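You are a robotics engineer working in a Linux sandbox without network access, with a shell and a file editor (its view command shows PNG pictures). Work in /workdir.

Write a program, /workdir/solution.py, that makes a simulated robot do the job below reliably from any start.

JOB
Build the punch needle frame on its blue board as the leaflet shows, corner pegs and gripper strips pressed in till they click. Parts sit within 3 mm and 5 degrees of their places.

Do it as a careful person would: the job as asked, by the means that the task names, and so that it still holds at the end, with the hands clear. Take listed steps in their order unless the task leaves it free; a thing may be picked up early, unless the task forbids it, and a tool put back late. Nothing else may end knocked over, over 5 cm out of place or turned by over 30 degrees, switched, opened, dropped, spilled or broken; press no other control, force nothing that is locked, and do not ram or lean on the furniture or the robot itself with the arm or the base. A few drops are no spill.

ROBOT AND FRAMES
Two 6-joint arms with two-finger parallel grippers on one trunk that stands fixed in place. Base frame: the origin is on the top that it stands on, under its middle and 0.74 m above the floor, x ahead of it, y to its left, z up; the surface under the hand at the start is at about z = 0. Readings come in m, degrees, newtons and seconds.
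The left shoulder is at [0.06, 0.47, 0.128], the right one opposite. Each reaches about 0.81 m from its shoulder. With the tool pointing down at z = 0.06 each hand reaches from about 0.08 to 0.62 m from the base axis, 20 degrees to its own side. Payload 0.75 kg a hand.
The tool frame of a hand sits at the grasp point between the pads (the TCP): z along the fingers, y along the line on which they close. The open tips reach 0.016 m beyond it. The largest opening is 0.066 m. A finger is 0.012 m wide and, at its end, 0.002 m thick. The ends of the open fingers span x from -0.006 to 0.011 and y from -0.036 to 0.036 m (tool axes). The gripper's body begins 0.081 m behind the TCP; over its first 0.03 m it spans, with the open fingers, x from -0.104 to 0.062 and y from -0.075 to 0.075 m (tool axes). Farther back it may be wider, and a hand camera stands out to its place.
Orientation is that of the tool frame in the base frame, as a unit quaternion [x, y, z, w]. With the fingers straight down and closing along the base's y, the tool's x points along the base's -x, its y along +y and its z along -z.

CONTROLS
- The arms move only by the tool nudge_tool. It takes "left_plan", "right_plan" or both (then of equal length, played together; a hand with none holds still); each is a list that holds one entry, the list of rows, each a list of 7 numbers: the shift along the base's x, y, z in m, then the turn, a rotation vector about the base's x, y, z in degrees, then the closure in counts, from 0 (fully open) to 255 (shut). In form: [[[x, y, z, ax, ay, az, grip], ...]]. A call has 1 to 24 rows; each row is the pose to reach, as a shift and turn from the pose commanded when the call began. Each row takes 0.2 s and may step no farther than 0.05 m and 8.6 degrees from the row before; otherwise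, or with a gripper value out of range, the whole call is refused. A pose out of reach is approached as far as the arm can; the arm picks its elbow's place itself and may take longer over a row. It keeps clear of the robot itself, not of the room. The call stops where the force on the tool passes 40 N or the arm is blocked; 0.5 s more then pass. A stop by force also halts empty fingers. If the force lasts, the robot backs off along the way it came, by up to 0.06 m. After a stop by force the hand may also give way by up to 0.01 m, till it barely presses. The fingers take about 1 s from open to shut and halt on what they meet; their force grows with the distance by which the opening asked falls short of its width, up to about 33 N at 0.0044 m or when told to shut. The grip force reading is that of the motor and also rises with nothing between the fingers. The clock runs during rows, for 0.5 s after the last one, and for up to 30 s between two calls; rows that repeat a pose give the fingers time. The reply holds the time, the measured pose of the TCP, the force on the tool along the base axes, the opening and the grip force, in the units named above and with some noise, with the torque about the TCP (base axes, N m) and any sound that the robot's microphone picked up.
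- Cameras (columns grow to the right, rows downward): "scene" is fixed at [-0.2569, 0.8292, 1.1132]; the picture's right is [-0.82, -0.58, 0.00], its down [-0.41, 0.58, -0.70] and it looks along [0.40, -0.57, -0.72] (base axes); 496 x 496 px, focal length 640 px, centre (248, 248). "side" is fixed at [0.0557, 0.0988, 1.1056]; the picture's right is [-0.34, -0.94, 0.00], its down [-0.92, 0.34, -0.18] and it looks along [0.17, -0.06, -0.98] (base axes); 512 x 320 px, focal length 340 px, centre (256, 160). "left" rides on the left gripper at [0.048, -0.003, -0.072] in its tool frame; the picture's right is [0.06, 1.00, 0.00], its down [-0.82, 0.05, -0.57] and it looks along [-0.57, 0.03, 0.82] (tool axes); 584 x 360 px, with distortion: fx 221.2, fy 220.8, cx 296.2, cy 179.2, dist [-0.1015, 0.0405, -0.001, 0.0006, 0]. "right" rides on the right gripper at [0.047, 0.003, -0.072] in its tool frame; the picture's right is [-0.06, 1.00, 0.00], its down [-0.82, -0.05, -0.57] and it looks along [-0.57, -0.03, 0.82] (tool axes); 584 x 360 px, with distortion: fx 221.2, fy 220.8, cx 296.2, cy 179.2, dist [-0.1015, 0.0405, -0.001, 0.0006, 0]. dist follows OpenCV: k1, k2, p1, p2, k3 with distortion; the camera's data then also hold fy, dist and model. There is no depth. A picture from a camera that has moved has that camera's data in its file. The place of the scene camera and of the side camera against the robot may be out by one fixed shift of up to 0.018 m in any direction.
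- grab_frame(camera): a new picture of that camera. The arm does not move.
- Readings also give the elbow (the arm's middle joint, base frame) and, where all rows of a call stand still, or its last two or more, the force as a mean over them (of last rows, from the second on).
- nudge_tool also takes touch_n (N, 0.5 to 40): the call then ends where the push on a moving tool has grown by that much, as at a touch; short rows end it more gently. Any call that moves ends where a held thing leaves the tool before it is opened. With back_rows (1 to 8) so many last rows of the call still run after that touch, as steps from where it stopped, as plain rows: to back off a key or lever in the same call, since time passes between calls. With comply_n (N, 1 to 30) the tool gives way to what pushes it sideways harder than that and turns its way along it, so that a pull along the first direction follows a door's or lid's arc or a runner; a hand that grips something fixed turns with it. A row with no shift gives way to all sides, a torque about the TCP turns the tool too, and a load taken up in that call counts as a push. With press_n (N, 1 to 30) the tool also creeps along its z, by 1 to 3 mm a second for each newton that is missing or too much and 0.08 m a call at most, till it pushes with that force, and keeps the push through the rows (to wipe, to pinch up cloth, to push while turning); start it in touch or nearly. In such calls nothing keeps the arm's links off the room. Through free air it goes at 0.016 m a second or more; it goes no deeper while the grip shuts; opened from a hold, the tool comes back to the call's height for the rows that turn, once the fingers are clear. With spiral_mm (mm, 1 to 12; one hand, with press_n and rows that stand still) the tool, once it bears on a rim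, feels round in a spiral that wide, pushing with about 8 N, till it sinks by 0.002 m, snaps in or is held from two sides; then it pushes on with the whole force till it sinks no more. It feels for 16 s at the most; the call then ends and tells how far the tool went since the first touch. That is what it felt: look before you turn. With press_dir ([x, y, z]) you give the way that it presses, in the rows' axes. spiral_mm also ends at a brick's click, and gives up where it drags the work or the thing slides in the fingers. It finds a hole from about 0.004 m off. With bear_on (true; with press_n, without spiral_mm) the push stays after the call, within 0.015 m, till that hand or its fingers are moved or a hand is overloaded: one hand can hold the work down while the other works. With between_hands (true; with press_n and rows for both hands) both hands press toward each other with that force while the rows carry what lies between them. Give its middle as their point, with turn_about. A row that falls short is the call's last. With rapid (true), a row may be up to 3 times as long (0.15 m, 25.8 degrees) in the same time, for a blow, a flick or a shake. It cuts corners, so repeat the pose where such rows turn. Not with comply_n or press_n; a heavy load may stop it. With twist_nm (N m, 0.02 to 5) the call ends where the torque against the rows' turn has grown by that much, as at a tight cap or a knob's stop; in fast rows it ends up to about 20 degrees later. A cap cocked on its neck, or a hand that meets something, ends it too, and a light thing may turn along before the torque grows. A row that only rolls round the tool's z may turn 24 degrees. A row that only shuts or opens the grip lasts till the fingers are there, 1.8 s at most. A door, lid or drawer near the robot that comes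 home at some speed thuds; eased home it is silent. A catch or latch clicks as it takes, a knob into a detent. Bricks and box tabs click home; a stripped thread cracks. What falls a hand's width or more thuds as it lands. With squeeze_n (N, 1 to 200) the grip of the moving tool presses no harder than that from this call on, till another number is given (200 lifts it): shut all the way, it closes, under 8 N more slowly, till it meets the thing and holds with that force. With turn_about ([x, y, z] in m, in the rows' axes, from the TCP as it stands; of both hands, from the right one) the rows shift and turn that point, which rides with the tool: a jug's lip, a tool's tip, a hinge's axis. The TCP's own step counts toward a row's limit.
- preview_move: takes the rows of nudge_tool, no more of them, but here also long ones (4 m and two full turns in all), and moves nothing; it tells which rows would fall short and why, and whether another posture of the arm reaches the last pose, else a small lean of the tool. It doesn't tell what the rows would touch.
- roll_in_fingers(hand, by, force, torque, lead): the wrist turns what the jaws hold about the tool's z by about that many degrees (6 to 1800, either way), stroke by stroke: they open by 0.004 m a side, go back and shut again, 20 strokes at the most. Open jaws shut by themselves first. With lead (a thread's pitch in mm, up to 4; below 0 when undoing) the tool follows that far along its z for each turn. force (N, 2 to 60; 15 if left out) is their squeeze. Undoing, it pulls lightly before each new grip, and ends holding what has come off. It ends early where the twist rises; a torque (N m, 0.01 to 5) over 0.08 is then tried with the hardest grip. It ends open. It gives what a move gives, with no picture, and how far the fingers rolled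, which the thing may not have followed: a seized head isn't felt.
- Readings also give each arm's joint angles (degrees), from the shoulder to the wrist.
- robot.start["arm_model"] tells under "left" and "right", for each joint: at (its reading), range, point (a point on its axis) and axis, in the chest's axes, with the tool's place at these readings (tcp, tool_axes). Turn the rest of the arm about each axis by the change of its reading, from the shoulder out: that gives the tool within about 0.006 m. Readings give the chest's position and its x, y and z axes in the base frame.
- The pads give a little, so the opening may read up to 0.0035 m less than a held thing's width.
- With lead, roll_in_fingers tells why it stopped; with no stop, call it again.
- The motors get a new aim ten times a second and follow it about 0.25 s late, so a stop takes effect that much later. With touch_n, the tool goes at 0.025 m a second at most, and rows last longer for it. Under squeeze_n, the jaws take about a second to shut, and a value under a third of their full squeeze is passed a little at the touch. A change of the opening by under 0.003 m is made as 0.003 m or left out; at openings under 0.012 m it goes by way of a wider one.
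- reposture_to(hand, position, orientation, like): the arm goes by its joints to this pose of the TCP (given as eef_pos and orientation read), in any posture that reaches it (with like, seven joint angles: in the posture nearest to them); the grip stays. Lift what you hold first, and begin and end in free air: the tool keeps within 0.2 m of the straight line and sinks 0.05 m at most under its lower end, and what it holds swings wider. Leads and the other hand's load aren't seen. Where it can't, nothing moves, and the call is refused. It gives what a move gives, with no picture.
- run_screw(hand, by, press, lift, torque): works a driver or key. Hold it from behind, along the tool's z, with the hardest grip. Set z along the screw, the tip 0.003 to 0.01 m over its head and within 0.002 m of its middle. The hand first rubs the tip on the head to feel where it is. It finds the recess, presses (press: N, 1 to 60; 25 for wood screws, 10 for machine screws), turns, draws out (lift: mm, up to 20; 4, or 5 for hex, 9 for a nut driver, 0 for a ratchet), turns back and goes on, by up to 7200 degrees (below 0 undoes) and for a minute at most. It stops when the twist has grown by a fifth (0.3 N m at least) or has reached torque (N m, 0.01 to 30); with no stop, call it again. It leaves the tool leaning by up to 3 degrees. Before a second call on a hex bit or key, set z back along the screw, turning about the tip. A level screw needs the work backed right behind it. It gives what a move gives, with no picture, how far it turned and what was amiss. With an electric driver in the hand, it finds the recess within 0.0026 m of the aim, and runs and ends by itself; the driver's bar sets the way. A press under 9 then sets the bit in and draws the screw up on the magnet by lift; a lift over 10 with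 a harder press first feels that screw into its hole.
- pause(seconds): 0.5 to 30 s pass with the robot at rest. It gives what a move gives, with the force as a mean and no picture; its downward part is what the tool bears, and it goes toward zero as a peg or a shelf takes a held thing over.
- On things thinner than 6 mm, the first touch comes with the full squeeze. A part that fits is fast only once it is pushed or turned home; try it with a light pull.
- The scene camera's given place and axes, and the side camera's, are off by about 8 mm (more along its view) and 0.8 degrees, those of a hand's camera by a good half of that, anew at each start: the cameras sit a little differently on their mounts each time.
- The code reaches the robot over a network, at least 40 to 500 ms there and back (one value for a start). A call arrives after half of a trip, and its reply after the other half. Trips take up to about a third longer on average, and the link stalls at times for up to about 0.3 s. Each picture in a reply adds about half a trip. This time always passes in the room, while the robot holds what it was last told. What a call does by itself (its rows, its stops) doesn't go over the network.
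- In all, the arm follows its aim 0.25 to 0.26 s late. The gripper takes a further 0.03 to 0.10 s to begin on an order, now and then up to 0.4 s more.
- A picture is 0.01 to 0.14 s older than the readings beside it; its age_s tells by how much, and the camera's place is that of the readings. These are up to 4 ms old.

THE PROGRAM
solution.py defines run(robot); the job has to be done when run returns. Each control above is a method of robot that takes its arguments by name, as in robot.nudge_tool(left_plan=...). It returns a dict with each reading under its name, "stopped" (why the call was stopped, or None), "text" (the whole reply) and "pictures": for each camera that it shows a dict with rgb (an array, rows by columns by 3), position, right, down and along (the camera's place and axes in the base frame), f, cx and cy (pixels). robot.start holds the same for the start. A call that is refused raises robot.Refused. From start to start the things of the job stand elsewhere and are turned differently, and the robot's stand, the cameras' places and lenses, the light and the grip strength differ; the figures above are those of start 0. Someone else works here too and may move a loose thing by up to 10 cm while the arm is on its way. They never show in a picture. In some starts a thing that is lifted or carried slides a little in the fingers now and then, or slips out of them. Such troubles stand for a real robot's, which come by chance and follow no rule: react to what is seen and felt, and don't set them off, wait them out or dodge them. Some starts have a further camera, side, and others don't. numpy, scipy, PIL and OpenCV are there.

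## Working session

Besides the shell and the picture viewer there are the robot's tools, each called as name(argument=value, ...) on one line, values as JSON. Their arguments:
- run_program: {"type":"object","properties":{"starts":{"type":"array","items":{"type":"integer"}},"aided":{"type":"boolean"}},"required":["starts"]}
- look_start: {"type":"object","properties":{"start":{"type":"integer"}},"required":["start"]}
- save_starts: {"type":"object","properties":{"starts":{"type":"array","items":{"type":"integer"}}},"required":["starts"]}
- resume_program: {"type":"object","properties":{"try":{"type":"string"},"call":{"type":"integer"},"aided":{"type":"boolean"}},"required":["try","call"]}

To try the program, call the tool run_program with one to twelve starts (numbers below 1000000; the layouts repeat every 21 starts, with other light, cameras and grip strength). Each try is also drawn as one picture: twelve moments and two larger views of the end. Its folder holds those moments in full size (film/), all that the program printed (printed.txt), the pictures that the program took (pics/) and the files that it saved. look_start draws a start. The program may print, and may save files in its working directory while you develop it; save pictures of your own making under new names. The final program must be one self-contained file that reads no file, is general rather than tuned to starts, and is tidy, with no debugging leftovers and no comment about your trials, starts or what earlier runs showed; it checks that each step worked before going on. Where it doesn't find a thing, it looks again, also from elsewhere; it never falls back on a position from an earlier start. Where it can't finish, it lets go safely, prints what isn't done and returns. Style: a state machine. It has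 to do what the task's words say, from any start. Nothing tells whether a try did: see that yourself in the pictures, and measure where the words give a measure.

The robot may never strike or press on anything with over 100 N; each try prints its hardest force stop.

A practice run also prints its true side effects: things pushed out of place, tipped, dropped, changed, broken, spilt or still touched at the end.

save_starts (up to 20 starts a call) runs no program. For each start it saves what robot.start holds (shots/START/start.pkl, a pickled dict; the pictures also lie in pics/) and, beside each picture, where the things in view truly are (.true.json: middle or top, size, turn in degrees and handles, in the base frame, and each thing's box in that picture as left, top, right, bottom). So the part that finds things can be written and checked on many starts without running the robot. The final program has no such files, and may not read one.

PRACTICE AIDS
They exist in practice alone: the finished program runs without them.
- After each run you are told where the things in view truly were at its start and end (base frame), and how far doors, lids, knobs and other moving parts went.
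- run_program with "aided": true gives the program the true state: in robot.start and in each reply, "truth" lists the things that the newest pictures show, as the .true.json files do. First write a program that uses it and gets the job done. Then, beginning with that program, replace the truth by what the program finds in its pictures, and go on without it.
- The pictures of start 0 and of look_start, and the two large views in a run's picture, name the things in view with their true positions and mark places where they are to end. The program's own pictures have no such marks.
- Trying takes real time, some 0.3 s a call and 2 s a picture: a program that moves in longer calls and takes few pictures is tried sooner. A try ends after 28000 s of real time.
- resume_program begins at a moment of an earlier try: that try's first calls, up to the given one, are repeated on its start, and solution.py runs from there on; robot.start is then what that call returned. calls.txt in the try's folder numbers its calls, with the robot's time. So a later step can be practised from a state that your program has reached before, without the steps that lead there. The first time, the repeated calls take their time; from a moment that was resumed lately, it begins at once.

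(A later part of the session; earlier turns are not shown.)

```bash
cd /workdir && cat src/e_world.py src/f_find.py
```

```text
# ------------------------------------------------------------------ what is known

HANDS = ("left", "right")
OFFSET, SAG, BASE, TOOL, DRIFT, MOUNT = (slice(a, b) for a, b in ((0, 6), (6, 10), (10, 16), (16, 22), (22, 28), (28, 34)))
ARM_TERMS = 34


def six(shift, angle):
    return np.r_[np.broadcast_to(shift, 3), np.broadcast_to(angle, 3)].astype(float)


DRIFT_SPREAD = six(0.0003, 0.0012)
ARM_SPREAD = np.r_[0.012, 0.008, 0.012, 0.035, 0.035, 0.04, 0.001, 0.002, 0.005, 0.005,
                   six((0.006, 0.003, 0.002), (0.004, 0.008, 0.003)), six(0.0006, 0.003), DRIFT_SPREAD, six(0.005, 0.005)]
MODEL_ERROR = np.diag(six(0.00015, 0.0015) ** 2)
GOOD, SURE = 0.65, 0.88
MOVED = {kind: six((0.004, 0.004, 0.002), (0.03, 0.03, 0.05)) for kind in KIT}
MOVED.update(board=six((0.003, 0.003, 0), (0, 0, 0.008)), peg=six((0.003, 0.003, 0.002), (0.1, 0.1, 0.2)))
SLIPPED, ROLLED = six((0.004, 0.0005, 0.003), (0.02, 0.12, 0.02)), six((0.0004, 0.0004, 0), (0, 0, 0.01))


def camera_pose(frame):
    u, _, v = np.linalg.svd(np.array([frame["right"], frame["down"], frame["along"]]).T)
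    return pose(frame["position"], u @ v)


def unspun(T, way):
    """A round part's pose, turned about its own z till its x points most nearly that way."""
    y = unit(np.cross(T[:3, 2], way))
    return pose(T[:3, 3], np.c_[np.cross(y, T[:3, 2]), y, T[:3, 2]])


def hanging(T, down):
    """A peg's pose with its x toward `down`, unless the peg itself points that way."""
    return unspun(T, down if abs(T[:3, 2] @ down) < 0.9 else X)


@dataclass(eq=False)
class Body:
    """The board or a part. T is its pose in the room, or in the tool frame of the hand that holds it."""
    kind: str
    slot: slice
    T: np.ndarray = None
    holder: str = None
    width: float = 0.0
    last_place: np.ndarray = None
    seen: int = -1
    missed: int = 0
    placed: bool = False
    pins_known: bool = False
    moves: int = 0
    failed_grasps: list = field(default_factory=list)

    @property
    def shape(self):
        return SHAPES[self.kind]


class World:
    """A Kalman filter over the errors of both arms and their cameras and the poses of the board and the parts."""

    def __init__(self, arms, start):
        self.chains = {h: arms[h].chain for h in HANDS}
        self.stated_mount = {h: inverse(arms[h].T) @ camera_pose(start["pictures"][h]) for h in HANDS}
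        self.first = {h: i * ARM_TERMS for i, h in enumerate(HANDS)}
        self.errors = {h: np.zeros(ARM_TERMS) for h in HANDS}
        self.last_q = {h: arms[h].q for h in HANDS}
        kinds = ["board"] + [kind for kind, count in KIT.items() for _ in range(count)]
        self.bodies = [Body(kind, slice(2 * ARM_TERMS + 6 * i, 2 * ARM_TERMS + 6 * i + 6)) for i, kind in enumerate(kinds)]
        self.board, self.parts = self.bodies[0], self.bodies[1:]
        self.P = np.diag(np.r_[ARM_SPREAD, ARM_SPREAD, np.zeros(6 * len(kinds))] ** 2)
        self.rng = np.random.default_rng(0)
        self.clock = 0

    def columns(self, hand, terms):
        return slice(self.first[hand] + terms.start, self.first[hand] + terms.stop)

    def tool(self, hand, q):
        """The tool's true pose at these readings, and its twist for each term of the state."""
        e, chain = self.errors[hand], self.chains[hand]
        load = chain.gravity(q)[1:5]
        T, points, axes = chain.forward(q + e[OFFSET] + np.r_[0, e[SAG] * load, 0])
        base = pose(chain.shoulder + e[BASE][:3], turn(e[BASE][3:])) @ pose(-chain.shoulder)
        T = nudged(base @ T @ nudged(np.eye(4), e[TOOL]), e[DRIFT])
        H = np.zeros((6, len(self.P)))
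        H[:, self.columns(hand, OFFSET)] = joints = np.r_[np.cross(points, axes).T, axes.T]
        H[:, self.columns(hand, SAG)] = joints[:, 1:5] * load
        H[:, self.columns(hand, BASE)] = twists(chain.shoulder)
        H[:, self.columns(hand, TOOL)] = twists(T[:3, 3], T[:3, :3])
        H[:, self.columns(hand, DRIFT)] = twists(T[:3, 3])
        return T, H

    def reading_for(self, hand, goal):
        """What the arm must read for the tool to be truly at the goal."""
        aim = goal
        for _ in range(4):
            aim = nudged(aim, step_between(self.tool(hand, self.chains[hand].inverse(aim))[0], goal))
        return aim

    def mount(self, hand):
        return nudged(self.stated_mount[hand], self.errors[hand][MOUNT])

    def camera(self, picture):
        T, H = self.tool(picture.hand, picture.q)
        C = T @ self.mount(picture.hand)
        H[:, self.columns(picture.hand, MOUNT)] = twists(C[:3, 3], T[:3, :3])
        return C, H

    def locate(self, body):
        """A body's pose in the room, and its twist for each term of the state."""
        parent, H = self.tool(body.holder, self.last_q[body.holder]) if body.holder else (np.eye(4), np.zeros((6, len(self.P))))
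        T = parent @ body.T
        H[:, body.slot] = twists(T[:3, 3], parent[:3, :3])
        return T, H

    def put(self, body, T, spread, holder=None):
        """Starts a body's estimate anew."""
        body.T, body.holder, body.missed = T, holder, 0
        self.P[body.slot, :] = self.P[:, body.slot] = 0
        self.loosen(body, spread)

    def attach(self, body, T, host):
        """Starts a body's estimate anew, at a pose that is fixed to another body."""
        J = np.eye(len(self.P))
        J[body.slot] = 0
        J[body.slot, host.slot] = twists(host.T[:3, 3] - T[:3, 3])
        body.T, self.P = T, J @ self.P @ J.T
        self.loosen(body, six(0.0003, 0.004))

    def forget(self, body):
        body.last_place = self.locate(body)[0][:3, 3]
        body.T, body.holder, body.missed, body.placed, body.failed_grasps = None, None, 0, False, []

    def loose_parts(self):
        return [part for part in self.parts if part.T is not None and not part.holder and not part.placed]

    def rehome(self, body, holder):
        """From now on the body moves with that hand, or stays in the room."""
        T, H = self.locate(body)
        parent, parent_terms = self.tool(holder, self.last_q[holder]) if holder else (np.eye(4), 0)
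        J = np.eye(len(self.P))
        J[body.slot] = np.linalg.solve(twists(T[:3, 3], parent[:3, :3]), H - parent_terms)
        self.P = J @ self.P @ J.T
        body.T, body.holder = inverse(parent) @ T, holder

    def grip(self, body, hand, planned):
        """The closing pads centre the body and square it; along them it stays where it was."""
        self.rehome(body, hand)
        tip = pose(FINGER_TIP)
        if body.kind == "peg":
            body.T = unspun(body.T, planned[:3, 0])
        slip = step_between(tip, body.T @ inverse(planned) @ tip)
        free = np.array([1, 0, 1, 0, 1, 0])
        body.T = nudged(tip, slip * free) @ inverse(tip) @ planned
        self.P[body.slot, :] *= free[:, None]
        self.P[:, body.slot] *= free
        self.loosen(body, six(0.0004, 0.05 if body.kind == "peg" else (0.012, 0.012, 0.005)))
        body.placed = False

    def save(self):
        return self.P.copy(), {h: e.copy() for h, e in self.errors.items()}, [body.T for body in self.bodies]

    def restore(self, saved):
        self.P, self.errors = saved[0].copy(), {h: e.copy() for h, e in saved[1].items()}
        for body, T in zip(self.bodies, saved[2]):
            body.T, body.missed = T, 0

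    def loosen(self, body, spread):
        self.loosen_together([body], spread, FINGER_TIP if body.holder else body.T[:3, 3])

    def loosen_together(self, bodies, spread, pivot):
        """Allows that the bodies have shifted, and turned about the pivot, as one."""
        J = np.zeros((len(self.P), 6))
        for body in bodies:
            J[body.slot] = twists(pivot - body.T[:3, 3]) * spread
        self.P = self.P + J @ J.T

    def follow_arm(self, hand, q):
        """The part of the arm's error that no term explains is forgotten as the arm moves on."""
        keep = np.exp(-norm(q - self.last_q[hand]) / 0.4 - 0.01)
        drift = self.columns(hand, DRIFT)
        self.errors[hand][DRIFT] *= keep
        self.P[drift, :] *= keep
        self.P[:, drift] *= keep
        self.P[drift, drift] += np.diag(DRIFT_SPREAD ** 2) * (1 - keep ** 2)
        self.last_q[hand] = q

    def shift_state(self, change):
        for hand in HANDS:
            self.errors[hand] = self.errors[hand] + change[self.columns(hand, slice(0, ARM_TERMS))]
        for body in self.bodies:
            if body.T is not None:
                T = nudged(body.T, change[body.slot])
                body.T = unspun(T, body.T[:3, 0]) if body.kind == "peg" else T

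    def relation(self, picture, body):
        """The camera's and the body's pose, and the body's step against the camera for each term of the state."""
        C, camera_terms = self.camera(picture)
        T, body_terms = self.locate(body) if body else self.tool(picture.hand, picture.q)
        return C, T, twists(-T[:3, 3]) @ (body_terms - camera_terms)

    def absorb(self, picture, body, match):
        """Corrects the state by a match that was made with the present covariance."""
        C, T, H = self.relation(picture, body)
        cross = self.P @ H.T
        cover = H @ cross + MODEL_ERROR
        wanted = inverse(C) @ nudged(T, (H @ cross) @ np.linalg.solve(cover, match.step))
        gain = np.linalg.solve(cover, cross.T).T
        self.shift_state(gain @ match.step)
        C, T, _ = self.relation(picture, body)
        self.shift_state(gain @ step_between(T, C @ wanted))
        self.P -= cross @ np.linalg.solve(np.eye(6) + match.information @ cover, match.information) @ cross.T
        self.P = (self.P + self.P.T) / 2

    def constrain(self, H, gap, spread, gate=np.inf):
        """Takes in that H times the state's error is `gap`, unless that is too unlikely."""
        cross = self.P @ H.T
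        weigh = np.linalg.inv(H @ cross + np.diag(spread ** 2))
        if gap @ weigh @ gap > gate ** 2:
            return False
        self.shift_state(cross @ weigh @ gap)
        self.P -= cross @ weigh @ cross.T
        return True

    def screens(self, body):
        """What may stand between a camera and the body."""
        return [(other.shape, self.locate(other)[0], -2e-4 if other.placed else 5e-4)
                for other in self.bodies if other is not body and other.T is not None]

    def match(self, picture, body):
        """Fits a body (None for the camera's own fingers) to the picture; None where too little of it shows."""
        C, T, H = self.relation(picture, body)
        cover = H @ self.P @ H.T + MODEL_ERROR
        if body is None:
            outline = Outline(picture, C, finger_shape(picture.width), T, [], own=True)
        else:
            outline = Outline(picture, C, body.shape, T, self.screens(body))
        if outline.count < 12 or outline.scant and outline.sway(cover) > 1.5:
            return None
        match = outline.fit(cover, self.rng)
        return match if match.count >= max(12, outline.count / 3) and (match.quality > 0.8 or not outline.scant) else None

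    def learn_mount(self, pictures):
        """Finds how one camera truly sits on its gripper from the outline of the fingers."""
        for picture in sorted(pictures, key=lambda p: -getattr(self.match(p, None), "quality", 0)):
            match = self.match(picture, None)
            if match and match.quality > 0.85:
                self.absorb(picture, None, match)

    def observe(self, picture):
        """Fits all that the picture should show, the surest first, and notes what has moved or is gone."""
        self.clock += 1
        self.follow_arm(picture.hand, picture.q)
        picture.mask_fingers(self.mount(picture.hand))
        picture.matches = {}
        for body in sorted((b for b in self.bodies if b.T is not None), key=self.doubt):
            if body.kind == "peg" and not (body.holder or body.placed):
                self.loosen(body, ROLLED)
            match = self.match(picture, body)
            if match is None:
                continue
            if match.quality < SURE:
                tight = self.P
                self.loosen(body, SLIPPED if body.holder else MOVED[body.kind])
                wide = self.match(picture, body)
                if wide and wide.count >= 20 and wide.quality > max(GOOD + 0.1, match.quality + 0.1):
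                    match = wide
                else:
                    self.P = tight
            picture.matches[body] = match
            if match.quality > GOOD:
                self.absorb(picture, body, match)
                self.lay_flat(body)
                body.seen, body.missed = self.clock, 0
            elif match.quality < 0.45 and match.edges < 0.7 and match.count >= 20:
                body.missed += 1
        picture.camera = self.camera(picture)[0]

    def decide(self, picture, body, poses):
        """Of the poses that a body may have come to, takes the one that fits the picture best."""
        picture.mask_fingers(self.mount(picture.hand))

        def quality(T):
            body.T = T
            return getattr(self.match(picture, body), "quality", 0)

        body.T = max(poses, key=quality)

    def doubt(self, body):
        """How far the body's middle may be off."""
        return np.sqrt(np.trace(self.P[body.slot, body.slot][:3, :3]))

    def on_felt(self, points, margin=0.0):
        return (abs(carry(inverse(self.board.T), points)[..., :2]) < FELT_HALF - margin).all(-1)

    def lay_flat(self, body):
        """A part that is seen lying about level on the felt or the table lies exactly so."""
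        if body.holder or body is self.board:
            return
        peg, centre = body.kind == "peg", body.T[:3, 3]
        if peg:
            body.T = hanging(body.T, -Z)
        axis = np.argmax(abs(body.T[2, :3]))
        tilt = swing(body.T[:3, axis] * np.sign(body.T[2, axis]), Z)
        gap = np.r_[BOARD_TOP * self.on_felt(centre) + body.shape.high[axis] - centre[2], tilt[:2]]
        near = abs(gap[0]) < 0.002 and norm(tilt) < (0.12 if peg else 0.03)
        even = self.on_felt(centre, 0.015) or not self.on_felt(carry(body.T, body.shape.corners), -0.006).any()
        if near and even and self.P[body.slot, body.slot][2, 2] > 0.0002 ** 2:
            spread = np.array([0.0003, 0.03, 0.03] if peg else [0.00015, 0.002, 0.002])
            self.constrain(np.eye(len(self.P))[body.slot][2:5], gap, spread, gate=4)

# ------------------------------------------------------------------ finding things


class TopView:
    """Pictures laid onto a map of the bench, the steepest and nearest view counting most."""

    LOW, CELL, CELLS = np.array([-0.1, -0.76]), 0.002, (350, 740)

    def __init__(self, pictures):
        self.pictures = pictures
        self.points = np.zeros((*self.CELLS, 3), np.float32)
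        self.points[..., :2] = self.LOW + self.CELL * np.moveaxis(np.indices(self.CELLS), 0, 2)

    def layers(self, heights, sources):
        """The maps of some images of each picture, taken at these heights, and where anything was seen."""
        self.points[..., 2] = heights
        sums, total = 0, np.zeros(self.CELLS, np.float32)
        for picture in self.pictures:
            local = carry(inverse(picture.camera).astype(np.float32), self.points)
            squared = (local ** 2).sum(2)
            pixels = picture.project(local)
            shown = (lookup(picture.room, pixels) > 2) & (local[..., 2] ** 2 > 0.2 * squared) & (local[..., 2] > 0)
            weight = (shown * (squared < 0.33) * (picture.camera[2, 3] / squared / 3) ** 6).astype(np.float32)
            sums = sums + weight * np.array([lookup(image, pixels) for image in sources(picture)])
            total += weight
        return sums / np.maximum(total, 1e-9) / 255, total > 1e-4

    def kernel(self, boxes, yaw, rim):
        """Weights that sum to one inside the boxes (x0, x1, half width) and to minus one in a rim round them."""
        reach = int((max(np.hypot(max(-a, b), w) for a, b, w in boxes) + 1.5 * rim) / self.CELL) + 1
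        u, v = np.tensordot(turn(-Z * yaw)[:2, :2], (np.indices((2 * reach + 1,) * 2) - reach) * self.CELL, 1)
        gap = np.min([np.maximum(np.maximum(a - u, u - b), abs(v) - w) for a, b, w in boxes], axis=0)
        inside, round_it = gap < 0, (gap > rim / 3) & (gap < rim)
        return (inside / inside.sum() - round_it / round_it.sum()).astype(np.float32)

    def peaks(self, scores, yaws, count, apart):
        """The best places as (score, x, y, yaw), given a map of scores for each yaw."""
        best, best_yaw = np.full(self.CELLS, -1, np.float32), np.zeros(self.CELLS)
        for yaw in yaws:
            score = scores(yaw)
            best_yaw[score > best] = yaw
            best = np.maximum(best, score)
        i, j = np.nonzero(best >= cv2.dilate(best, np.ones((2 * int(apart / self.CELL) + 1,) * 2)))
        order = np.argsort(-best[i, j])[:count]
        return [(best[a, b], *self.points[a, b, :2].astype(float), best_yaw[a, b]) for a, b in zip(i[order], j[order])]

    def slide(self, layer, boxes, yaw, rim):
        return cv2.filter2D(layer.astype(np.float32), -1, self.kernel(boxes, yaw, rim), borderType=cv2.BORDER_REPLICATE)

    def shift(self, layer, by):
        move = np.float32([[1, 0, -by[1] / self.CELL], [0, 1, -by[0] / self.CELL]])
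        return cv2.warpAffine(layer, move, layer.shape[::-1])


def ground(world, points, solids=()):
    """The height of the table, the board or the given flat-lying bodies under each point."""
    heights = BOARD_TOP * (abs(carry(inverse(world.board.T), points)[..., :2]) < BOARD_HALF).all(-1)
    for body in solids:
        local = carry(inverse(body.T), points)[..., :2]
        for box in body.shape.boxes:
            top = carry(body.T, (box[:3] + box[3:]) / 2)[2] + (box[5] - box[2]) / 2
            heights = np.maximum(heights, top * ((local > box[:2]) & (local < box[3:5])).all(-1))
    return heights


def resting(world, kind, x, y, yaw, solids=()):
    """The pose in which a part comes to rest there: a peg on its side, the others right way up."""
    shape, way = SHAPES[kind], turn(Z * yaw) @ X
    if kind == "peg":
        floor = ground(world, np.array([x, y, 0]) + way * HEAD_LENGTH / 2, solids)
        return flat(x, y, floor + HEAD_RADIUS, yaw) @ pose(R=turn(Y * np.pi / 2))
    along = np.linspace(-1, 1, 40) * shape.high[0]
    floor = ground(world, np.array([x, y, 0]) + np.outer(along, way), solids)
    slopes = (floor[None, 20:] - floor[:20, None]) / (along[None, 20:] - along[:20, None])
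    middles = floor[:20, None] - slopes * along[:20, None]
    best = np.unravel_index(middles.argmax(), middles.shape)
    return flat(x, y, middles[best] + shape.high[2], yaw) @ pose(R=turn(-Y * np.arctan(slopes[best])))


def find_board(world, pictures):
    top = TopView(pictures)
    (felt, wood), seen = top.layers(BOARD_TOP, lambda p: p.chances[[FELT, WOOD]])
    outline = [(-FELT_HALF[0], FELT_HALF[0], FELT_HALF[1])]
    score, x, y, yaw = top.peaks(lambda a: top.slide(np.where(seen, felt, 0.4), outline, a, 0.05), np.arange(-24, 25, 3) * DEG, 1, 0.01)[0]
    if score < 0.3:
        return False

    def rack_likeness(T):
        near = (abs(carry(inverse(T), top.points) - RACK_CENTRE)[..., :2] < RACK_HALF[:2] + (-0.02, 0.015)).all(-1)
        return wood[near].mean()

    T = max((flat(x, y, 0, yaw), flat(x, y, 0, yaw + np.pi)), key=lambda T: rack_likeness(T) + 0.15 * T[0, 0])
    world.put(world.board, T, six((0.015, 0.02, 0), (0, 0, 0.03)))
    return True


def lock_on_board(world, pictures):
    """Starts from each of the clearest pictures of one camera in turn, and keeps the fit that most edges agree with."""

    def support(picture):
        match = world.match(picture, world.board)
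        return match.count * match.quality ** 3 if match else 0

    ranked = sorted(pictures, key=support, reverse=True)
    before, outcomes = world.save(), []
    for first in range(3):
        world.restore(before)
        for picture in ranked[first:] + ranked[:first]:
            world.observe(picture)
        outcomes.append((sum(map(support, pictures)), world.save()))
    world.restore(max(outcomes, key=lambda outcome: outcome[0])[1])


def hole_likeness(picture):
    """Dark spots in light wood."""
    bright = picture.tone.sum(2)
    around = cv2.morphologyEx(bright, cv2.MORPH_CLOSE, cv2.getStructuringElement(cv2.MORPH_ELLIPSE, (15, 15)))
    wooden = cv2.morphologyEx(picture.chances[WOOD], cv2.MORPH_CLOSE, np.ones((13, 13)))
    return np.clip((1 - bright / around - 0.15) * 3, 0, 1) * wooden


def peg_guesses(world, top, solids):
    (brown,), _ = top.layers(ground(world, top.points, solids) + 0.008, lambda p: [p.chances[BROWN]])
    outline = [(0, HEAD_LENGTH, HEAD_RADIUS), (-SHANK_LENGTH, 0, SHANK_RADIUS)]
    places = [[world.board.T @ pose(RACK_CENTRE + ((i - 1.5) * RACK_PITCH, 0, RACK_HALF[2]))] for i in range(4)]
    for bar, end in itertools.product(solids, (SHORT_NOTCH, -SHORT_NOTCH)):
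        if bar.kind == "short bar" and bar.placed:
            places.append([bar.T @ pose((end, 0, BAR_HEIGHT / 2 + proud)) for proud in (0, 0.005, 0.01, 0.015)])
    for score, x, y, yaw in top.peaks(lambda a: top.slide(brown, outline, a, 0.007), np.arange(0, 360, 15) * DEG, 10, 0.008):
        if score > 0.2:
            lying = resting(world, "peg", x, y, yaw, solids)
            head = carry(lying, Z * HEAD_LENGTH / 2)
            places.append([pose(head, turn(Z * a * DEG)) @ pose(-head) @ lying for a in (0, 45, -45, 90, -90, 135, -135, 180)]
                          + [pose(head + Z * (HEAD_LENGTH - HEAD_RADIUS), DOWN)])
    return places


def guesses(world, pictures, kind):
    """Likely places of parts of one kind, each as a list of poses to choose from."""
    top, shape = TopView(pictures), SHAPES[kind]
    solids = [b for b in world.bodies if b.T is not None and not b.holder and b.kind in ("board", "long bar", "short bar")]
    if kind == "peg":
        return peg_guesses(world, top, solids)
    heights = ground(world, top.points) + 0.013 if "bar" in kind else ground(world, top.points, solids) + 0.008
    outline = [(shape.low[0], shape.high[0], shape.high[1])]
    (colour, holes), seen = top.layers(heights, lambda p: [p.chances[shape.stuff], hole_likeness(p) if kind == "long bar" else p.room * 0])
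    if kind == "long bar":
        rack = (abs(carry(inverse(world.board.T), top.points) - RACK_CENTRE)[..., :2] < RACK_HALF[:2] + 0.008).all(-1)
        colour = np.where(seen & ~rack & world.on_felt(top.points, 0.004), colour, 0.1)
        holes = cv2.dilate(np.where(rack, 0, holes).astype(np.float32), np.ones((5, 5)))

    def scores(yaw):
        score = top.slide(colour, outline, yaw, 0.012)
        if kind == "long bar":
            half = turn(Z * yaw)[:2, 0] * LONG_NOTCH
            score += 0.6 * np.minimum(top.shift(holes, half), top.shift(holes, -half))
        return score

    def poses(x, y, yaw):
        low, high = resting(world, kind, x, y, yaw), resting(world, kind, x, y, yaw, solids)
        levels = [low] if np.allclose(low, high) else [low, high] if "bar" in kind else [high, shifted(high, -Z * GROOVE_DEPTH), low]
        return [T @ pose(R=turn(X * roll * DEG)) for roll in ((0, 90, -90, 180) if "bar" in kind else (0,)) for T in levels]

    return [poses(*place) for score, *place in top.peaks(scores, np.arange(0, 180, 3) * DEG, 6, 0.012) if score > 0.2]


def put_to_test(world, pictures, part, T):
    """Fits a guess to the pictures that show it best; gives how well it fits, and the better pose."""
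    screens = world.screens(part)

    def worth(picture):
        local = carry(inverse(picture.camera) @ T, part.shape.corners * 0.8)
        return (picture.room_at(local) > 3).mean() ** 2 / norm(local.mean(0)) ** 2

    cover = np.diag((six(0.002, (0.08, 0.08, 0.25)) if part.kind == "peg" else six((0.004, 0.004, 0.002), (0.04, 0.04, 0.04))) ** 2)
    qualities = []
    for picture in sorted(pictures, key=worth, reverse=True)[:4]:
        outline = Outline(picture, picture.camera, part.shape, T, screens)
        if outline.count >= 10 and len(qualities) < 3:
            match = outline.fit(cover, world.rng)
            qualities.append(match.quality)
            if match.quality > 0.5:
                T, cover = nudged(T, match.step), np.linalg.inv(np.linalg.inv(cover) + match.information) + np.diag(six(0.0007, 0.005) ** 2)
            elif len(qualities) == 2 and max(qualities) < 0.5:
                break
    return (np.mean(sorted(qualities)[-2:]) if qualities else 0), T


def find_parts(world, pictures):
    """Looks in the pictures for the parts whose places aren't known."""
    for kind in KIT:
        lost = [part for part in world.parts if part.kind == kind and part.T is None]
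        found = []
        for poses in guesses(world, pictures, kind) if lost else []:
            tests = []
            for T in poses:
                quality, T = put_to_test(world, pictures, lost[0], T)
                tests.append((quality - 0.04 * bool(tests), T))
                if quality > SURE:
                    break
            found.append(max(tests, key=lambda test: test[0]))
        for quality, T in sorted(found, key=lambda test: -test[0]):
            core = carry(T, np.linspace(0.6 * SHAPES[kind].low, 0.6 * SHAPES[kind].high, 5) * (Z if kind == "peg" else X))
            taken = any(other.shape.distance(carry(inverse(world.locate(other)[0]), core)).mean() < 0.002
                        for other in world.parts if other.kind == kind and other.T is not None)
            if lost and quality > GOOD and not taken:
                part = lost.pop()
                world.put(part, T, six(0.0015, 0.12 if kind == "peg" else 0.025))
                part.pins_known = False
```

```bash
cd /workdir && cat src/g_plan.py src/h_hand.py
```

```text
# ------------------------------------------------------------------ planning

CARRY_HEIGHT, HOVER, RUN_UP = 0.062, 0.045, 0.005
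HALF_TURN = pose(R=turn(Z * np.pi))
CAMERA_PLACE, SIGHT = np.array([0.047, 0, -0.071]), turn(-Y * 16 * DEG) @ Z
FINGER_LEVELS = np.array([0, 3, 6, 10, 14, 19, 25, 32, 42, 55]) / 1000
PALM = np.array([*itertools.product((-0.035, 0.03), (-0.075, 0.075), (-0.081, -0.111)),
                 *itertools.product((-0.104, -0.05, 0.062), (-0.03, 0.03), (-0.081, -0.111, -0.16)),
                 *itertools.product((0.035, 0.065), (-0.022, 0.022), (-0.066,))])


def finger_points(opening):
    back, along, out, side = np.meshgrid(FINGER_LEVELS, np.linspace(0, 1, 4), (0, 1), (1, -1))
    x = -0.0014 - 0.367 * back + along * (0.0098 + 0.567 * back)
    return np.stack([x, side * (opening / 2 + out * (0.002 + 0.438 * back)), FINGER_TIP[2] - back], -1).reshape(-1, 3)


def hand_points(opening):
    return np.vstack([finger_points(opening), PALM])


def backed(T, distance):
    return shifted(T, -distance * T[:3, 2])


def other_hand(hand):
    return HANDS[1 - HANDS.index(hand)]


@dataclass
class Grasp:
    """The tool's pose in a part's frame, and the part's width between the pads."""
    tool: np.ndarray
    width: float
    cost: float = 0.0


def tips_at(point, R):
    return pose(point, R) @ pose(-FINGER_TIP)


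def side_up(T):
    """The quarter turns about a bar's or a strip's length that bring its z to the face that lies up."""
    return pose(R=turn(X * np.pi / 2 * round(np.arctan2(-T[2, 1], T[2, 2]) / (np.pi / 2))))


def beam_grasps(part, up, best_at=0.0):
    """Grasps across a bar or a strip from the face `up`, best that far from its middle."""
    length, width, height = abs(up[:3, :3].T @ part.shape.high)
    depth, reach = 0.015 if "bar" in part.kind else 0.005, min(length - 0.012, 0.06)
    return [Grasp(up @ tips_at((along, 0, height - depth), turn(Z * flip) @ turn(Y * pitch * DEG) @ DOWN), 2 * width,
                  abs(abs(along) - best_at) * (40 if "bar" in part.kind else 70) + abs(pitch) / 20)
            for along in np.linspace(-reach, reach, 7) for flip in (0, np.pi) for pitch in (0, 15, -15, 30, -30)]


PEG_LYING = pose(R=turn(Y * np.pi / 2))
PEG_DEPTHS = ((0.0048, 0.0), (0.0028, 1.5))


def shank_grasps():
    """Grasps of a lying peg by its shank, with its head free on the camera's side."""
    return [Grasp(inverse(PEG_LYING) @ pose(R=turn(X * roll * DEG)) @ tips_at((-0.010, 0, -depth), turn(Z * np.pi) @ DOWN),
                  2 * SHANK_RADIUS, abs(roll) / 25 + cost) for roll in (0, 10, -10, 20, -20) for depth, cost in PEG_DEPTHS]


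def lying_peg_grasps():
    """Any grasps of a lying peg: across its head, across its shank or from end to end."""
    places = ((HEAD_LENGTH / 2, 0, 2 * HEAD_RADIUS), (-0.010, 0, 2 * SHANK_RADIUS), (-0.015, 0, 2 * SHANK_RADIUS),
              ((HEAD_LENGTH - SHANK_LENGTH) / 2, np.pi / 2, HEAD_LENGTH + SHANK_LENGTH))
    return [Grasp(inverse(PEG_LYING) @ pose((along, 0, 0), turn(X * roll * DEG) @ turn(Z * (yaw + flip))) @
                  tips_at(-depth * Z, turn(Y * pitch * DEG) @ DOWN), width, (abs(pitch) + abs(roll)) / 25 + 0.3 * bool(yaw) + cost)
            for along, yaw, width in places for flip in (0, np.pi) for depth, cost in PEG_DEPTHS
            for pitch in ((0,) if yaw else (0, 20, -20, 35, -35)) for roll in ((0, 15, -15, 30, -30) if yaw else (0, 20, -20))]


def upright_peg_grasps(head_up=True, pitches=(0,)):
    """Grasps of a peg from the end that is up."""
    end, width = (pose(0.0035 * Z), 2 * HEAD_RADIUS) if head_up else (pose(-0.009 * Z, DOWN), 2 * SHANK_RADIUS)
    return [Grasp(end @ tips_at((0, 0, 0), turn(Z * yaw * DEG) @ turn(Y * pitch * DEG) @ DOWN), width)
            for yaw in range(0, 360, 45) for pitch in pitches]


def any_grasps(part):
    """Grasps for moving a part as it lies."""
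    if part.kind != "peg":
        return beam_grasps(part, side_up(part.T))
    return lying_peg_grasps() if abs(part.T[2, 2]) < 0.9 else upright_peg_grasps(part.T[2, 2] > 0, (40, -40))


def fingertip_presses(part):
    """Poses of the shut fingers on the middle of a part's top."""
    return [Grasp(tips_at(Z * part.shape.high[2], turn(Z * yaw * DEG) @ DOWN), 0.0) for yaw in range(0, 360, 45)]


def end_pushes(part, way):
    """Poses of the shut fingers with one of their edges a little short of a bar's end, to push it that way along its x."""
    start, (root, far, near, outer, shoulder) = part.shape.high * (-way, 0, 1) - way * RUN_UP * X, finger_lines(0, 0)
    return [Grasp(pose(start, turn(Z * np.pi * (way * side > 0)) @ DOWN) @ pose(-tip - (tip - top) * 0.012 / (top - tip)[2]), 0.0, cost)
            for side, tip, top, cost in ((1, near, shoulder, 0.0), (-1, far, root, 0.5))]


@dataclass
class Move:
    """A way to take a part, to set it down or to look at it."""
    cost: float = np.inf
    hand: str = None
    grasp: Grasp = None
    opening: float = None
    goal: np.ndarray = None

    def __bool__(self):
        return bool(np.isfinite(self.cost))


class Planner:
    """Chooses grasps and places that the arms reach and that leave the fingers room."""

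    def __init__(self, world):
        self.world, self.failures = world, {hand: [] for hand in HANDS}

    def posture(self, hand, T):
        errors = self.world.errors[hand]
        return self.world.chains[hand].inverse(shifted(T, -errors[BASE][:3])) - errors[OFFSET]

    def awkwardness(self, hand, *poses):
        """The cost of being near a joint's limit, of being stretched out, and of poses that the arm has failed to reach."""
        postures = np.array([self.posture(hand, T) for T in poses])
        margin = joint_margin(postures)
        if margin < 0:
            return np.inf
        failures = sum(any(norm(T[:3, 3] - F[:3, 3]) < 0.03 and np.sum(T[:3, :3] * F[:3, :3]) > 2.9 for T in poses) for F in self.failures[hand])
        return max(0, 1 - margin / 0.25) ** 2 + (max(0, 48 * DEG - postures[:, 2].min()) / (15 * DEG)) ** 2 + 2 * failures

    def robot_gap(self, points):
        """From each point to the mast and the arms' feet."""
        height, gaps = points[..., 2], [norm(points[..., :2], axis=-1) - 0.045]
        for chain in self.world.chains.values():
            away = norm(points[..., :2] - chain.shoulder[:2], axis=-1)
            gaps.append(away - np.interp(height, (0.02, 0.03, 0.08, 0.1, 0.14, 0.2), (0.105, 0.08, 0.08, 0.095, 0.095, 0.07)))
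        return np.min(gaps, axis=0)

    def scenery_gap(self, points):
        """From each point to the zones of the leaflet behind the board and of the cloths beyond its ends."""
        if self.world.board.T is None:
            return np.ones(points.shape[:-1])
        u, v, height = np.moveaxis(carry(inverse(self.world.board.T), points), -1, 0)
        leaflet = np.maximum(BOARD_HALF[0] + 0.035 + 0.35 * height - u, abs(points[..., 1]) - 0.37)
        cloths = np.maximum.reduce([BOARD_HALF[1] + 0.05 - abs(v), abs(u) - 0.12, height - np.where(v > 0, 0.1, 0.06)])
        return np.minimum(leaflet, cloths)

    def fixture_gap(self, points):
        return np.minimum(self.robot_gap(points), self.scenery_gap(points))

    def part_gap(self, points, ignore, reach=0.03):
        """From each point to the rack and to the parts that lie about, as far as `reach`."""
        gap = np.full(len(points), reach)
        for body in self.world.bodies:
            if body.T is not None and not body.holder and body is not ignore:
                local = carry(inverse(body.T), points)
                near = ((local > body.shape.low - reach) & (local < body.shape.high + reach)).all(1)
                if near.any():
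                    gap[near] = np.minimum(gap[near], body.shape.distance(local[near]))
        return gap

    def strain(self, hand, T, width, part):
        """What speaks against the hand standing at T round a part, and the opening that leaves most room."""
        cost = self.awkwardness(hand, T, backed(T, HOVER))
        if not np.isfinite(cost):
            return cost, None
        room, opening = -1, None
        for spare in (0.009, 0.006, 0.004, 0.003, 0.002):
            if spare > room:
                points = carry(T, hand_points(width + 2 * spare))
                floor = (points[:, 2] - ground(self.world, points)).min()
                gap = min(spare, self.part_gap(points, part, 0.01).min(), 3 * floor)
                if gap > room:
                    room, opening = gap, width + 2 * spare
        to_robot, to_scenery = self.robot_gap(points).min(), self.scenery_gap(points).min()
        if room < 0.0008 or to_robot < -0.01 or to_scenery < -0.05:
            return np.inf, None
        return cost + (0.003 / room) ** 2 + (max(0, 0.015 - to_robot) / 0.007) ** 2 + (max(0, 0.015 - to_scenery) / 0.015) ** 2, opening

    def best_place(self, hand, part, grasp, goals, bound=np.inf):
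        """The best of the goals, each a cost and a pose of the part, for a part held in that grasp."""
        best = Move()
        if part.kind == "peg":
            grasp = replace(grasp, tool=inverse(hanging(inverse(grasp.tool), Z)))
        for cost, goal in sorted(goals, key=lambda g: g[0]):
            if cost < min(best.cost, bound):
                strain, opening = self.strain(hand, goal @ grasp.tool, grasp.width, part)
                if cost + strain < best.cost:
                    best = Move(cost + strain, hand, grasp, opening, goal)
        return best

    def best_pick(self, hands, part, grasps, goals=None):
        """The best hand and grasp for taking a part, with a view to the goals."""
        best = Move()
        for grasp, hand in itertools.product(sorted(grasps, key=lambda g: g.cost), hands):
            if grasp.cost < best.cost:
                cost, opening = self.strain(hand, part.T @ grasp.tool, grasp.width, part)
                cost += grasp.cost + 1.5 * sum(np.allclose(grasp.tool, tool) for tool in part.failed_grasps)
                if goals is not None and cost < best.cost:
                    cost += self.best_place(hand, part, grasp, goals, best.cost - cost).cost
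                if cost < best.cost:
                    best = Move(cost, hand, grasp, opening)
        return best

    def best_view(self, target, distance, facing=Z):
        """The best hand and pose for looking at the target from about that side."""
        best = Move()
        for aside, yaw, pitch, roll in itertools.product((0 * Z, X, -X, Y, -Y, Z), range(0, 360, 30), (16, 0, -15, -30, 30), (0, 20, -20)):
            way, R = unit(facing + 0.4 * aside), turn(Z * yaw * DEG) @ turn(Y * pitch * DEG) @ turn(X * roll * DEG) @ DOWN
            off_sight = (-way @ R - SIGHT) / (0.2, 0.6, 0.4)
            cost = norm(aside) + off_sight @ off_sight + abs(roll) / 50
            for hand in HANDS if cost < min(best.cost, 3) else ():
                T = pose(target + way * distance - R @ CAMERA_PLACE, R)
                total = cost + self.awkwardness(hand, T)
                if total < best.cost:
                    points = carry(T, hand_points(FULL_OPENING))
                    if points[:, 2].min() > 0.045 and self.fixture_gap(points).min() > 0.01:
                        best = Move(total, hand, goal=T)
        return best

    def best_meeting(self, part, grasps):
        """Where the other hand can best take a held part, with both tools leaning alike toward each other."""
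        giver, taker, held, best = part.holder, other_hand(part.holder), inverse(part.T), Move()
        points = hand_points(0.03)
        for grasp in sorted(grasps, key=lambda g: g.cost):
            palms = norm(carry(held, PALM)[:, None] - carry(grasp.tool, points), axis=2).min()
            fingers = norm(carry(held, finger_points(part.width))[:, None]
                           - carry(grasp.tool, np.vstack([finger_points(grasp.width + spare) for spare in (0, 0.016)])), axis=2).min()
            base = grasp.cost + (0.03 / palms) ** 4 + (0.006 / fingers) ** 4
            if base > min(best.cost, 12):
                continue
            down, across = unit(held[:3, 2] + grasp.tool[:3, 2]), unit(held[:3, 2] - grasp.tool[:3, 2])
            toward = Y * np.sign(self.world.chains[taker].shoulder[1])
            square = np.c_[toward, np.cross(-Z, toward), -Z] @ np.array([across, np.cross(down, across), down])
            lowest = np.vstack([carry(held, points), carry(grasp.tool, points), part.shape.corners])
            for x, y, yaw, lean in itertools.product((0.24, 0.29, 0.34), (-0.07, 0), (0, 25, -25), (0, 15, -15, -30)):
                cost = base + abs(yaw) / 100 + abs(lean) / 100 + 2 * abs(y + 0.07)
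                if cost < best.cost:
                    R = turn(Z * yaw * DEG) @ turn(Y * lean * DEG) @ square
                    T = pose((x, y, CARRY_HEIGHT + 0.01 - (lowest @ R[2]).min()), R)
                    cost += self.awkwardness(giver, T @ held, backed(T @ held, HOVER))
                    cost += self.awkwardness(taker, T @ grasp.tool, backed(T @ grasp.tool, HOVER))
                    if cost < best.cost:
                        best = Move(cost, taker, grasp, grasp.width + 0.016, T)
        return best

    def spots(self, part, hands, site, count=8):
        """Free level places, away from the frame's site and in reach of the hands, as (cost, x, y, yaw)."""
        cell, low = 0.005, np.array([0.0, -0.6])
        grid = np.dstack([*(low[:, None, None] + cell * np.indices((110, 250))), np.full((110, 250), 0.012)])
        edge = (abs(carry(inverse(self.world.board.T), grid)[..., :2]) - BOARD_HALF).max(-1)
        to_site = (abs(carry(inverse(site), grid)[..., :2]) - SITE_HALF).max(-1)
        free = np.minimum.reduce([self.part_gap(grid.reshape(-1, 3), part, 0.05).reshape(edge.shape),
                                  self.fixture_gap(grid), to_site, abs(edge) + 0.014])
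        centres = grid[::3, ::3, :2].reshape(-1, 2)
        costs = np.where(edge[::3, ::3].ravel() < 0, 0.0, 4.0 if part.kind == "long bar" else 0.6)
        costs += norm(centres - self.world.locate(part)[0][:2, 3], axis=1) + np.maximum(centres[:, 0] - 0.38, 0) * 20
        for hand in hands:
            radius = norm(centres - self.world.chains[hand].shoulder[:2], axis=1)
            costs += np.where((radius > 0.2) & (radius < 0.56), (np.maximum(radius - 0.45, 0) / 0.12) ** 2, np.inf)
        length, width = (SHANK_LENGTH, HEAD_RADIUS) if part.kind == "peg" else part.shape.high[:2]
        found = []
        for yaw in np.arange(0, 180, 15) * DEG:
            points = centres[:, None] + np.outer(np.linspace(-length, length, 15), turn(Z * yaw)[:2, 0])
            gaps = lookup(free.astype(np.float32), ((points - low) / cell)[..., ::-1]) - width
            room = np.minimum(gaps.min(1) * 1.6, gaps[:, 5:10].min(1))
            level = np.ptp(lookup(np.sign(edge).astype(np.float32), ((points - low) / cell)[..., ::-1]), axis=1) == 0
            total = np.where(level & (room > 0.014), costs + (0.02 / np.clip(room, 0.014, 0.035)) ** 2, np.inf)
            found.append((total.min(), *centres[total.argmin()], yaw))
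        return [spot for spot in sorted(found)[:count] if np.isfinite(spot[0])]

# ------------------------------------------------------------------ hands

JOINT_SETS = np.array(list(itertools.product((0, 1), repeat=6)))[1:]
JOINT_JUMP = np.array([0.08, 0.08, 0.1, 0.2, 0.25, 0.2]) * DEG


def viewpoint(target, yaw, distance, slant=0.0):
    """The tool's pose at which the free part of its camera's picture shows the target."""
    R = turn(Z * yaw) @ turn(Y * (16 * DEG - slant)) @ DOWN
    return pose(np.array(target) - R @ (SIGHT * distance + CAMERA_PLACE), R)


class Hand:
    """An arm with its gripper and its camera, moved in the terms of the room."""

    def __init__(self, arm, world, planner, palette):
        self.arm, self.name, self.world, self.planner, self.palette = arm, arm.name, world, planner, palette
        self.side = 1 if self.name == "left" else -1
        self.other = None

    @property
    def T(self):
        return self.world.tool(self.name, self.arm.q)[0]

    @property
    def load(self):
        return next((part for part in self.world.parts if part.holder == self.name), None)

    def points(self):
        """Points on the hand and on what it holds, in the tool frame."""
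        points, part = hand_points(self.arm.width), self.load
        if part:
            corners = part.shape.corners
            points = np.vstack([points, carry(part.T, np.linspace(corners[:4], corners[4:], 9).reshape(-1, 3))])
        return points

    def take_readings(self):
        self.other.arm.read(self.arm.reply)
        for hand in (self, self.other):
            self.world.follow_arm(hand.name, hand.arm.q)

    def snap(self):
        self.arm.rest()
        self.take_readings()
        self.check_load()
        frame = self.arm.robot.grab_frame(camera=self.name)["pictures"][self.name]
        q = self.arm.chain.inverse(camera_pose(frame) @ inverse(self.world.stated_mount[self.name]))
        picture = Picture(frame, self.name, q, self.arm.width)
        self.palette.classify(picture)
        return picture

    def look(self, body=None, poses=()):
        picture = self.snap()
        if body:
            self.world.decide(picture, body, poses)
        self.world.observe(picture)
        return picture

    def open_to(self, width):
        if abs(width - self.arm.width) > 0.0015 or self.arm.grip == 255:
            self.arm.set_opening(width)

    def close(self):
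        self.arm.set_opening(0)
        self.arm.rest()
        self.take_readings()

    def check_load(self):
        part = self.load
        if part and self.arm.width < part.width - 0.005:
            self.world.forget(part)
            raise Setback(f"the {part.kind} slipped out of the {self.name} hand")

    def run(self, postures):
        free = self.arm.run(postures)
        self.take_readings()
        self.check_load()
        if not free:
            self.planner.failures[self.name].append(self.world.tool(self.name, postures[-1])[0])
            raise Setback(f"the {self.name} arm didn't get there: {self.arm.reply['stopped'] or 'out of reach'}")

    def slide(self, *goals, stride=0.012):
        """Goes straight through poses nearby."""
        stops = [self.arm.T] + [self.world.reading_for(self.name, goal) for goal in goals]
        self.run([q for a, b in zip(stops, stops[1:]) for q in self.arm.line(a, b, stride)])

    def raised(self, T):
        """The pose above T in which all clears the parts, drawn in as far as the arm's reach calls for."""
        T = shifted(T, Z * max(0, CARRY_HEIGHT - carry(T, self.points())[:, 2].min()))
        inward = unit((self.arm.chain.shoulder - T[:3, 3]) * (1, 1, 0))
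        for _ in range(10):
            if self.planner.posture(self.name, T)[2] > JOINT_LOW[2]:
                break
            T = shifted(T, 0.004 * inward)
        return T

    def risk(self, postures):
        """How near a way comes to the fixtures, the parts, the other hand and the joints' limits."""
        offset = self.world.errors[self.name][OFFSET]
        points = np.array([carry(self.arm.chain.forward(q + offset)[0], self.points()[::3]) for q in postures])
        other = carry(self.other.T, self.other.points()[::7])
        gaps = (self.planner.fixture_gap(points).min(1) - 0.025, points[..., 2].min(1) - CARRY_HEIGHT + 0.004,
                norm(points[:, ::3, None] - other, axis=3).min((1, 2)) - 0.08, np.array([joint_margin(q) for q in postures]))
        return sum(max(0, min(0, gap[0], gap[-1]) - gap.min()) for gap in gaps) + 1e-4 * len(postures)

    def travel(self, goal):
        """Goes up, over and down, by way of the board's middle where the direct way is tight."""
        arm, reading = self.arm, lambda T: self.world.reading_for(self.name, T)
        start, end = self.raised(self.T), self.raised(goal)
        middle = (start[:3, 3] + end[:3, 3]) / 2
        hubs = [middle + 0.02 * Z] + [np.array([0.3, y, middle[2] + 0.01]) for y in (middle[1], 0.25 * self.side)]
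        routes = []
        for vias in [[]] + [[pose(hub, T[:3, :3]) for T in (start, end)] for hub in hubs]:
            stops = [arm.chain.inverse(reading(T)) for T in (start, *vias, end)]
            routes.append([stops[0]] + [q for a, b in zip(stops, stops[1:]) for q in arm.between(a, b)])
            if self.risk(routes[-1]) < 0.008:
                break
        route = min(routes, key=self.risk)
        self.run(arm.line(arm.T, reading(start), 0.02) + route[1:] + arm.line(reading(end), reading(goal), 0.02))

    def settle(self, goal, marks, tolerance, tries=8, scale=np.diag([1, 1, 0.4])):
        """Turns as few joints as will do till the marks, points in the tool frame, are where the goal has them."""
        arm, aim = self.arm, self.world.reading_for(self.name, goal)
        for attempt in range(tries + 1):
            T, points, axes = arm.chain.forward(arm.q)
            at = carry(T, marks)
            miss = (carry(aim, marks) - at) @ scale
            worst = norm(miss, axis=1).max()
            if worst < tolerance or attempt == tries:
                return worst
            wanted = np.r_[miss.ravel() / np.sqrt(len(at)), 0.015 * step_between(T, aim)[3:]]
            levers = np.cross(axes[:, None], at - points[:, None]) @ scale / np.sqrt(len(at))
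            J = np.c_[levers.reshape(6, -1), 0.015 * axes].T
            options = []
            for moved in JOINT_SETS:
                K = J * moved
                change = np.linalg.solve(K.T @ K + 1e-5 * np.eye(6), K.T @ wanted)
                options.append((norm(wanted - K @ change) ** 2 + norm(K * JOINT_JUMP) ** 2, change))
            self.run([arm.q + min(options, key=lambda option: option[0])[1]])

    def see(self, *bodies):
        """Looks, and makes sure that these are where they are thought to be."""
        self.look()
        for body in bodies:
            if body.seen != self.world.clock:
                body.missed = max(body.missed, 2)
                raise Setback(f"the {body.kind} is not where it was")

    def approach(self, goal):
        """Goes to a pose with the other hand out of the way, and opens if there is no load."""
        self.other.park()
        self.travel(goal)
        if not self.load:
            self.open_to(FULL_OPENING)

    def look_about(self, goal):
        """Looks from both sides of a pose, where the load hides less of what lies under it."""
        for offset in (-0.07, 0.05):
            T = self.raised(goal @ pose(X * offset))
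            if np.isfinite(self.planner.awkwardness(self.name, T)) and self.planner.fixture_gap(carry(T, self.points())).min() > 0:
                self.travel(T)
                self.look()

    def take(self, part, move):
        """From over the part: closes round it, and makes sure that the pads have its width between them."""
        aim = lambda: self.world.locate(part)[0] @ move.grasp.tool
        depth = FINGER_TIP[2] - carry(inverse(move.grasp.tool), part.shape.corners)[:, 2].clip(0).min() + 0.005
        part.failed_grasps.append(move.grasp.tool)
        self.open_to(move.opening)
        self.slide(backed(aim(), depth))
        self.look()
        self.settle(backed(aim(), depth), FINGER_TIP[None], 0.0007, tries=4)
        self.slide(aim(), stride=0.008)
        self.settle(aim(), FINGER_TIP[None], 0.001, tries=2, scale=np.eye(3))
        self.close()
        if not -0.0037 < self.arm.width - move.grasp.width < 0.0025:
            self.world.loosen(part, SLIPPED if part.holder else MOVED[part.kind])
            raise Setback(f"the fingers missed the {part.kind}")
        self.world.grip(part, self.name, inverse(move.grasp.tool))
        part.width, part.failed_grasps = move.grasp.width, []
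        if part.kind == "peg":
            part.T = hanging(part.T, Z)

    def sink(self, aim, marks, aside):
        """Lines the load up just over an opening and lowers it by the shoulder alone; true if it went in."""
        arm = self.arm
        _, points, axes = arm.chain.forward(arm.q)
        arc = np.cross(axes[1], carry(aim(), marks).mean(0) - points[1])
        rise = arc / arc[2]
        self.settle(shifted(aim(), 0.0035 * rise + aside), marks, 0.0005, 10, np.array([X, Y, (-rise[0], -rise[1], 0.15)]))
        height = lambda: (carry(self.T, marks) - carry(aim(), marks))[:, 2].mean()
        for angle in ((height() + 0.004) / -arc[2] + (arm.play(arm.q) + arm.q - arm.command)[1], 0.45 * DEG, 0.45 * DEG):
            arm.lean(angle)
            self.take_readings()
            if height() < -0.0022:
                break
        self.look()
        return height() < -0.0022

    def push_till_click(self, most_force, most_way):
        """Pushes straight down, harder while it gets no farther. Each joint's command leads by what that force bends it."""
        arm, force = self.arm, 0.0
        clicks, floor = arm.clicks, arm.T[2, 3] - most_way
        while force <= most_force and arm.T[2, 3] > floor and arm.clicks == clicks:
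            T, points, axes = arm.chain.forward(arm.q + self.world.errors[self.name][OFFSET])
            levers, height = -np.cross(axes, carry(T, FINGER_TIP) - points)[:, 2], arm.T[2, 3]
            descent = arm.chain.inverse(shifted(arm.T, -0.003 * Z)) - arm.q
            way = np.sign(descent) * (abs(descent) > 0.1 * DEG)
            if not arm.lead_to(arm.q + descent + way * arm.play(arm.q) + force * levers / STIFFNESS, way):
                break
            force += 4 * (height - arm.T[2, 3] < 0.0015)
        arm.lead_to(arm.q, np.zeros(6))
        self.take_readings()
        return arm.clicks > clicks

    def let_go(self, opening):
        part = self.load
        self.open_to(opening)
        self.world.rehome(part, None)
        self.world.loosen(part, six(0.002, 0.1) if part.kind == "peg" else six(0.0007, (0.015, 0.015, 0.005)))
        self.slide(backed(self.T, HOVER))

    def park(self):
        if self.side * self.T[1, 3] < 0.36 or self.T[2, 3] < 0.12:
            self.travel(pose((0.28, 0.42 * self.side, 0.16), turn(-Z * self.side * 30 * DEG) @ DOWN))
```

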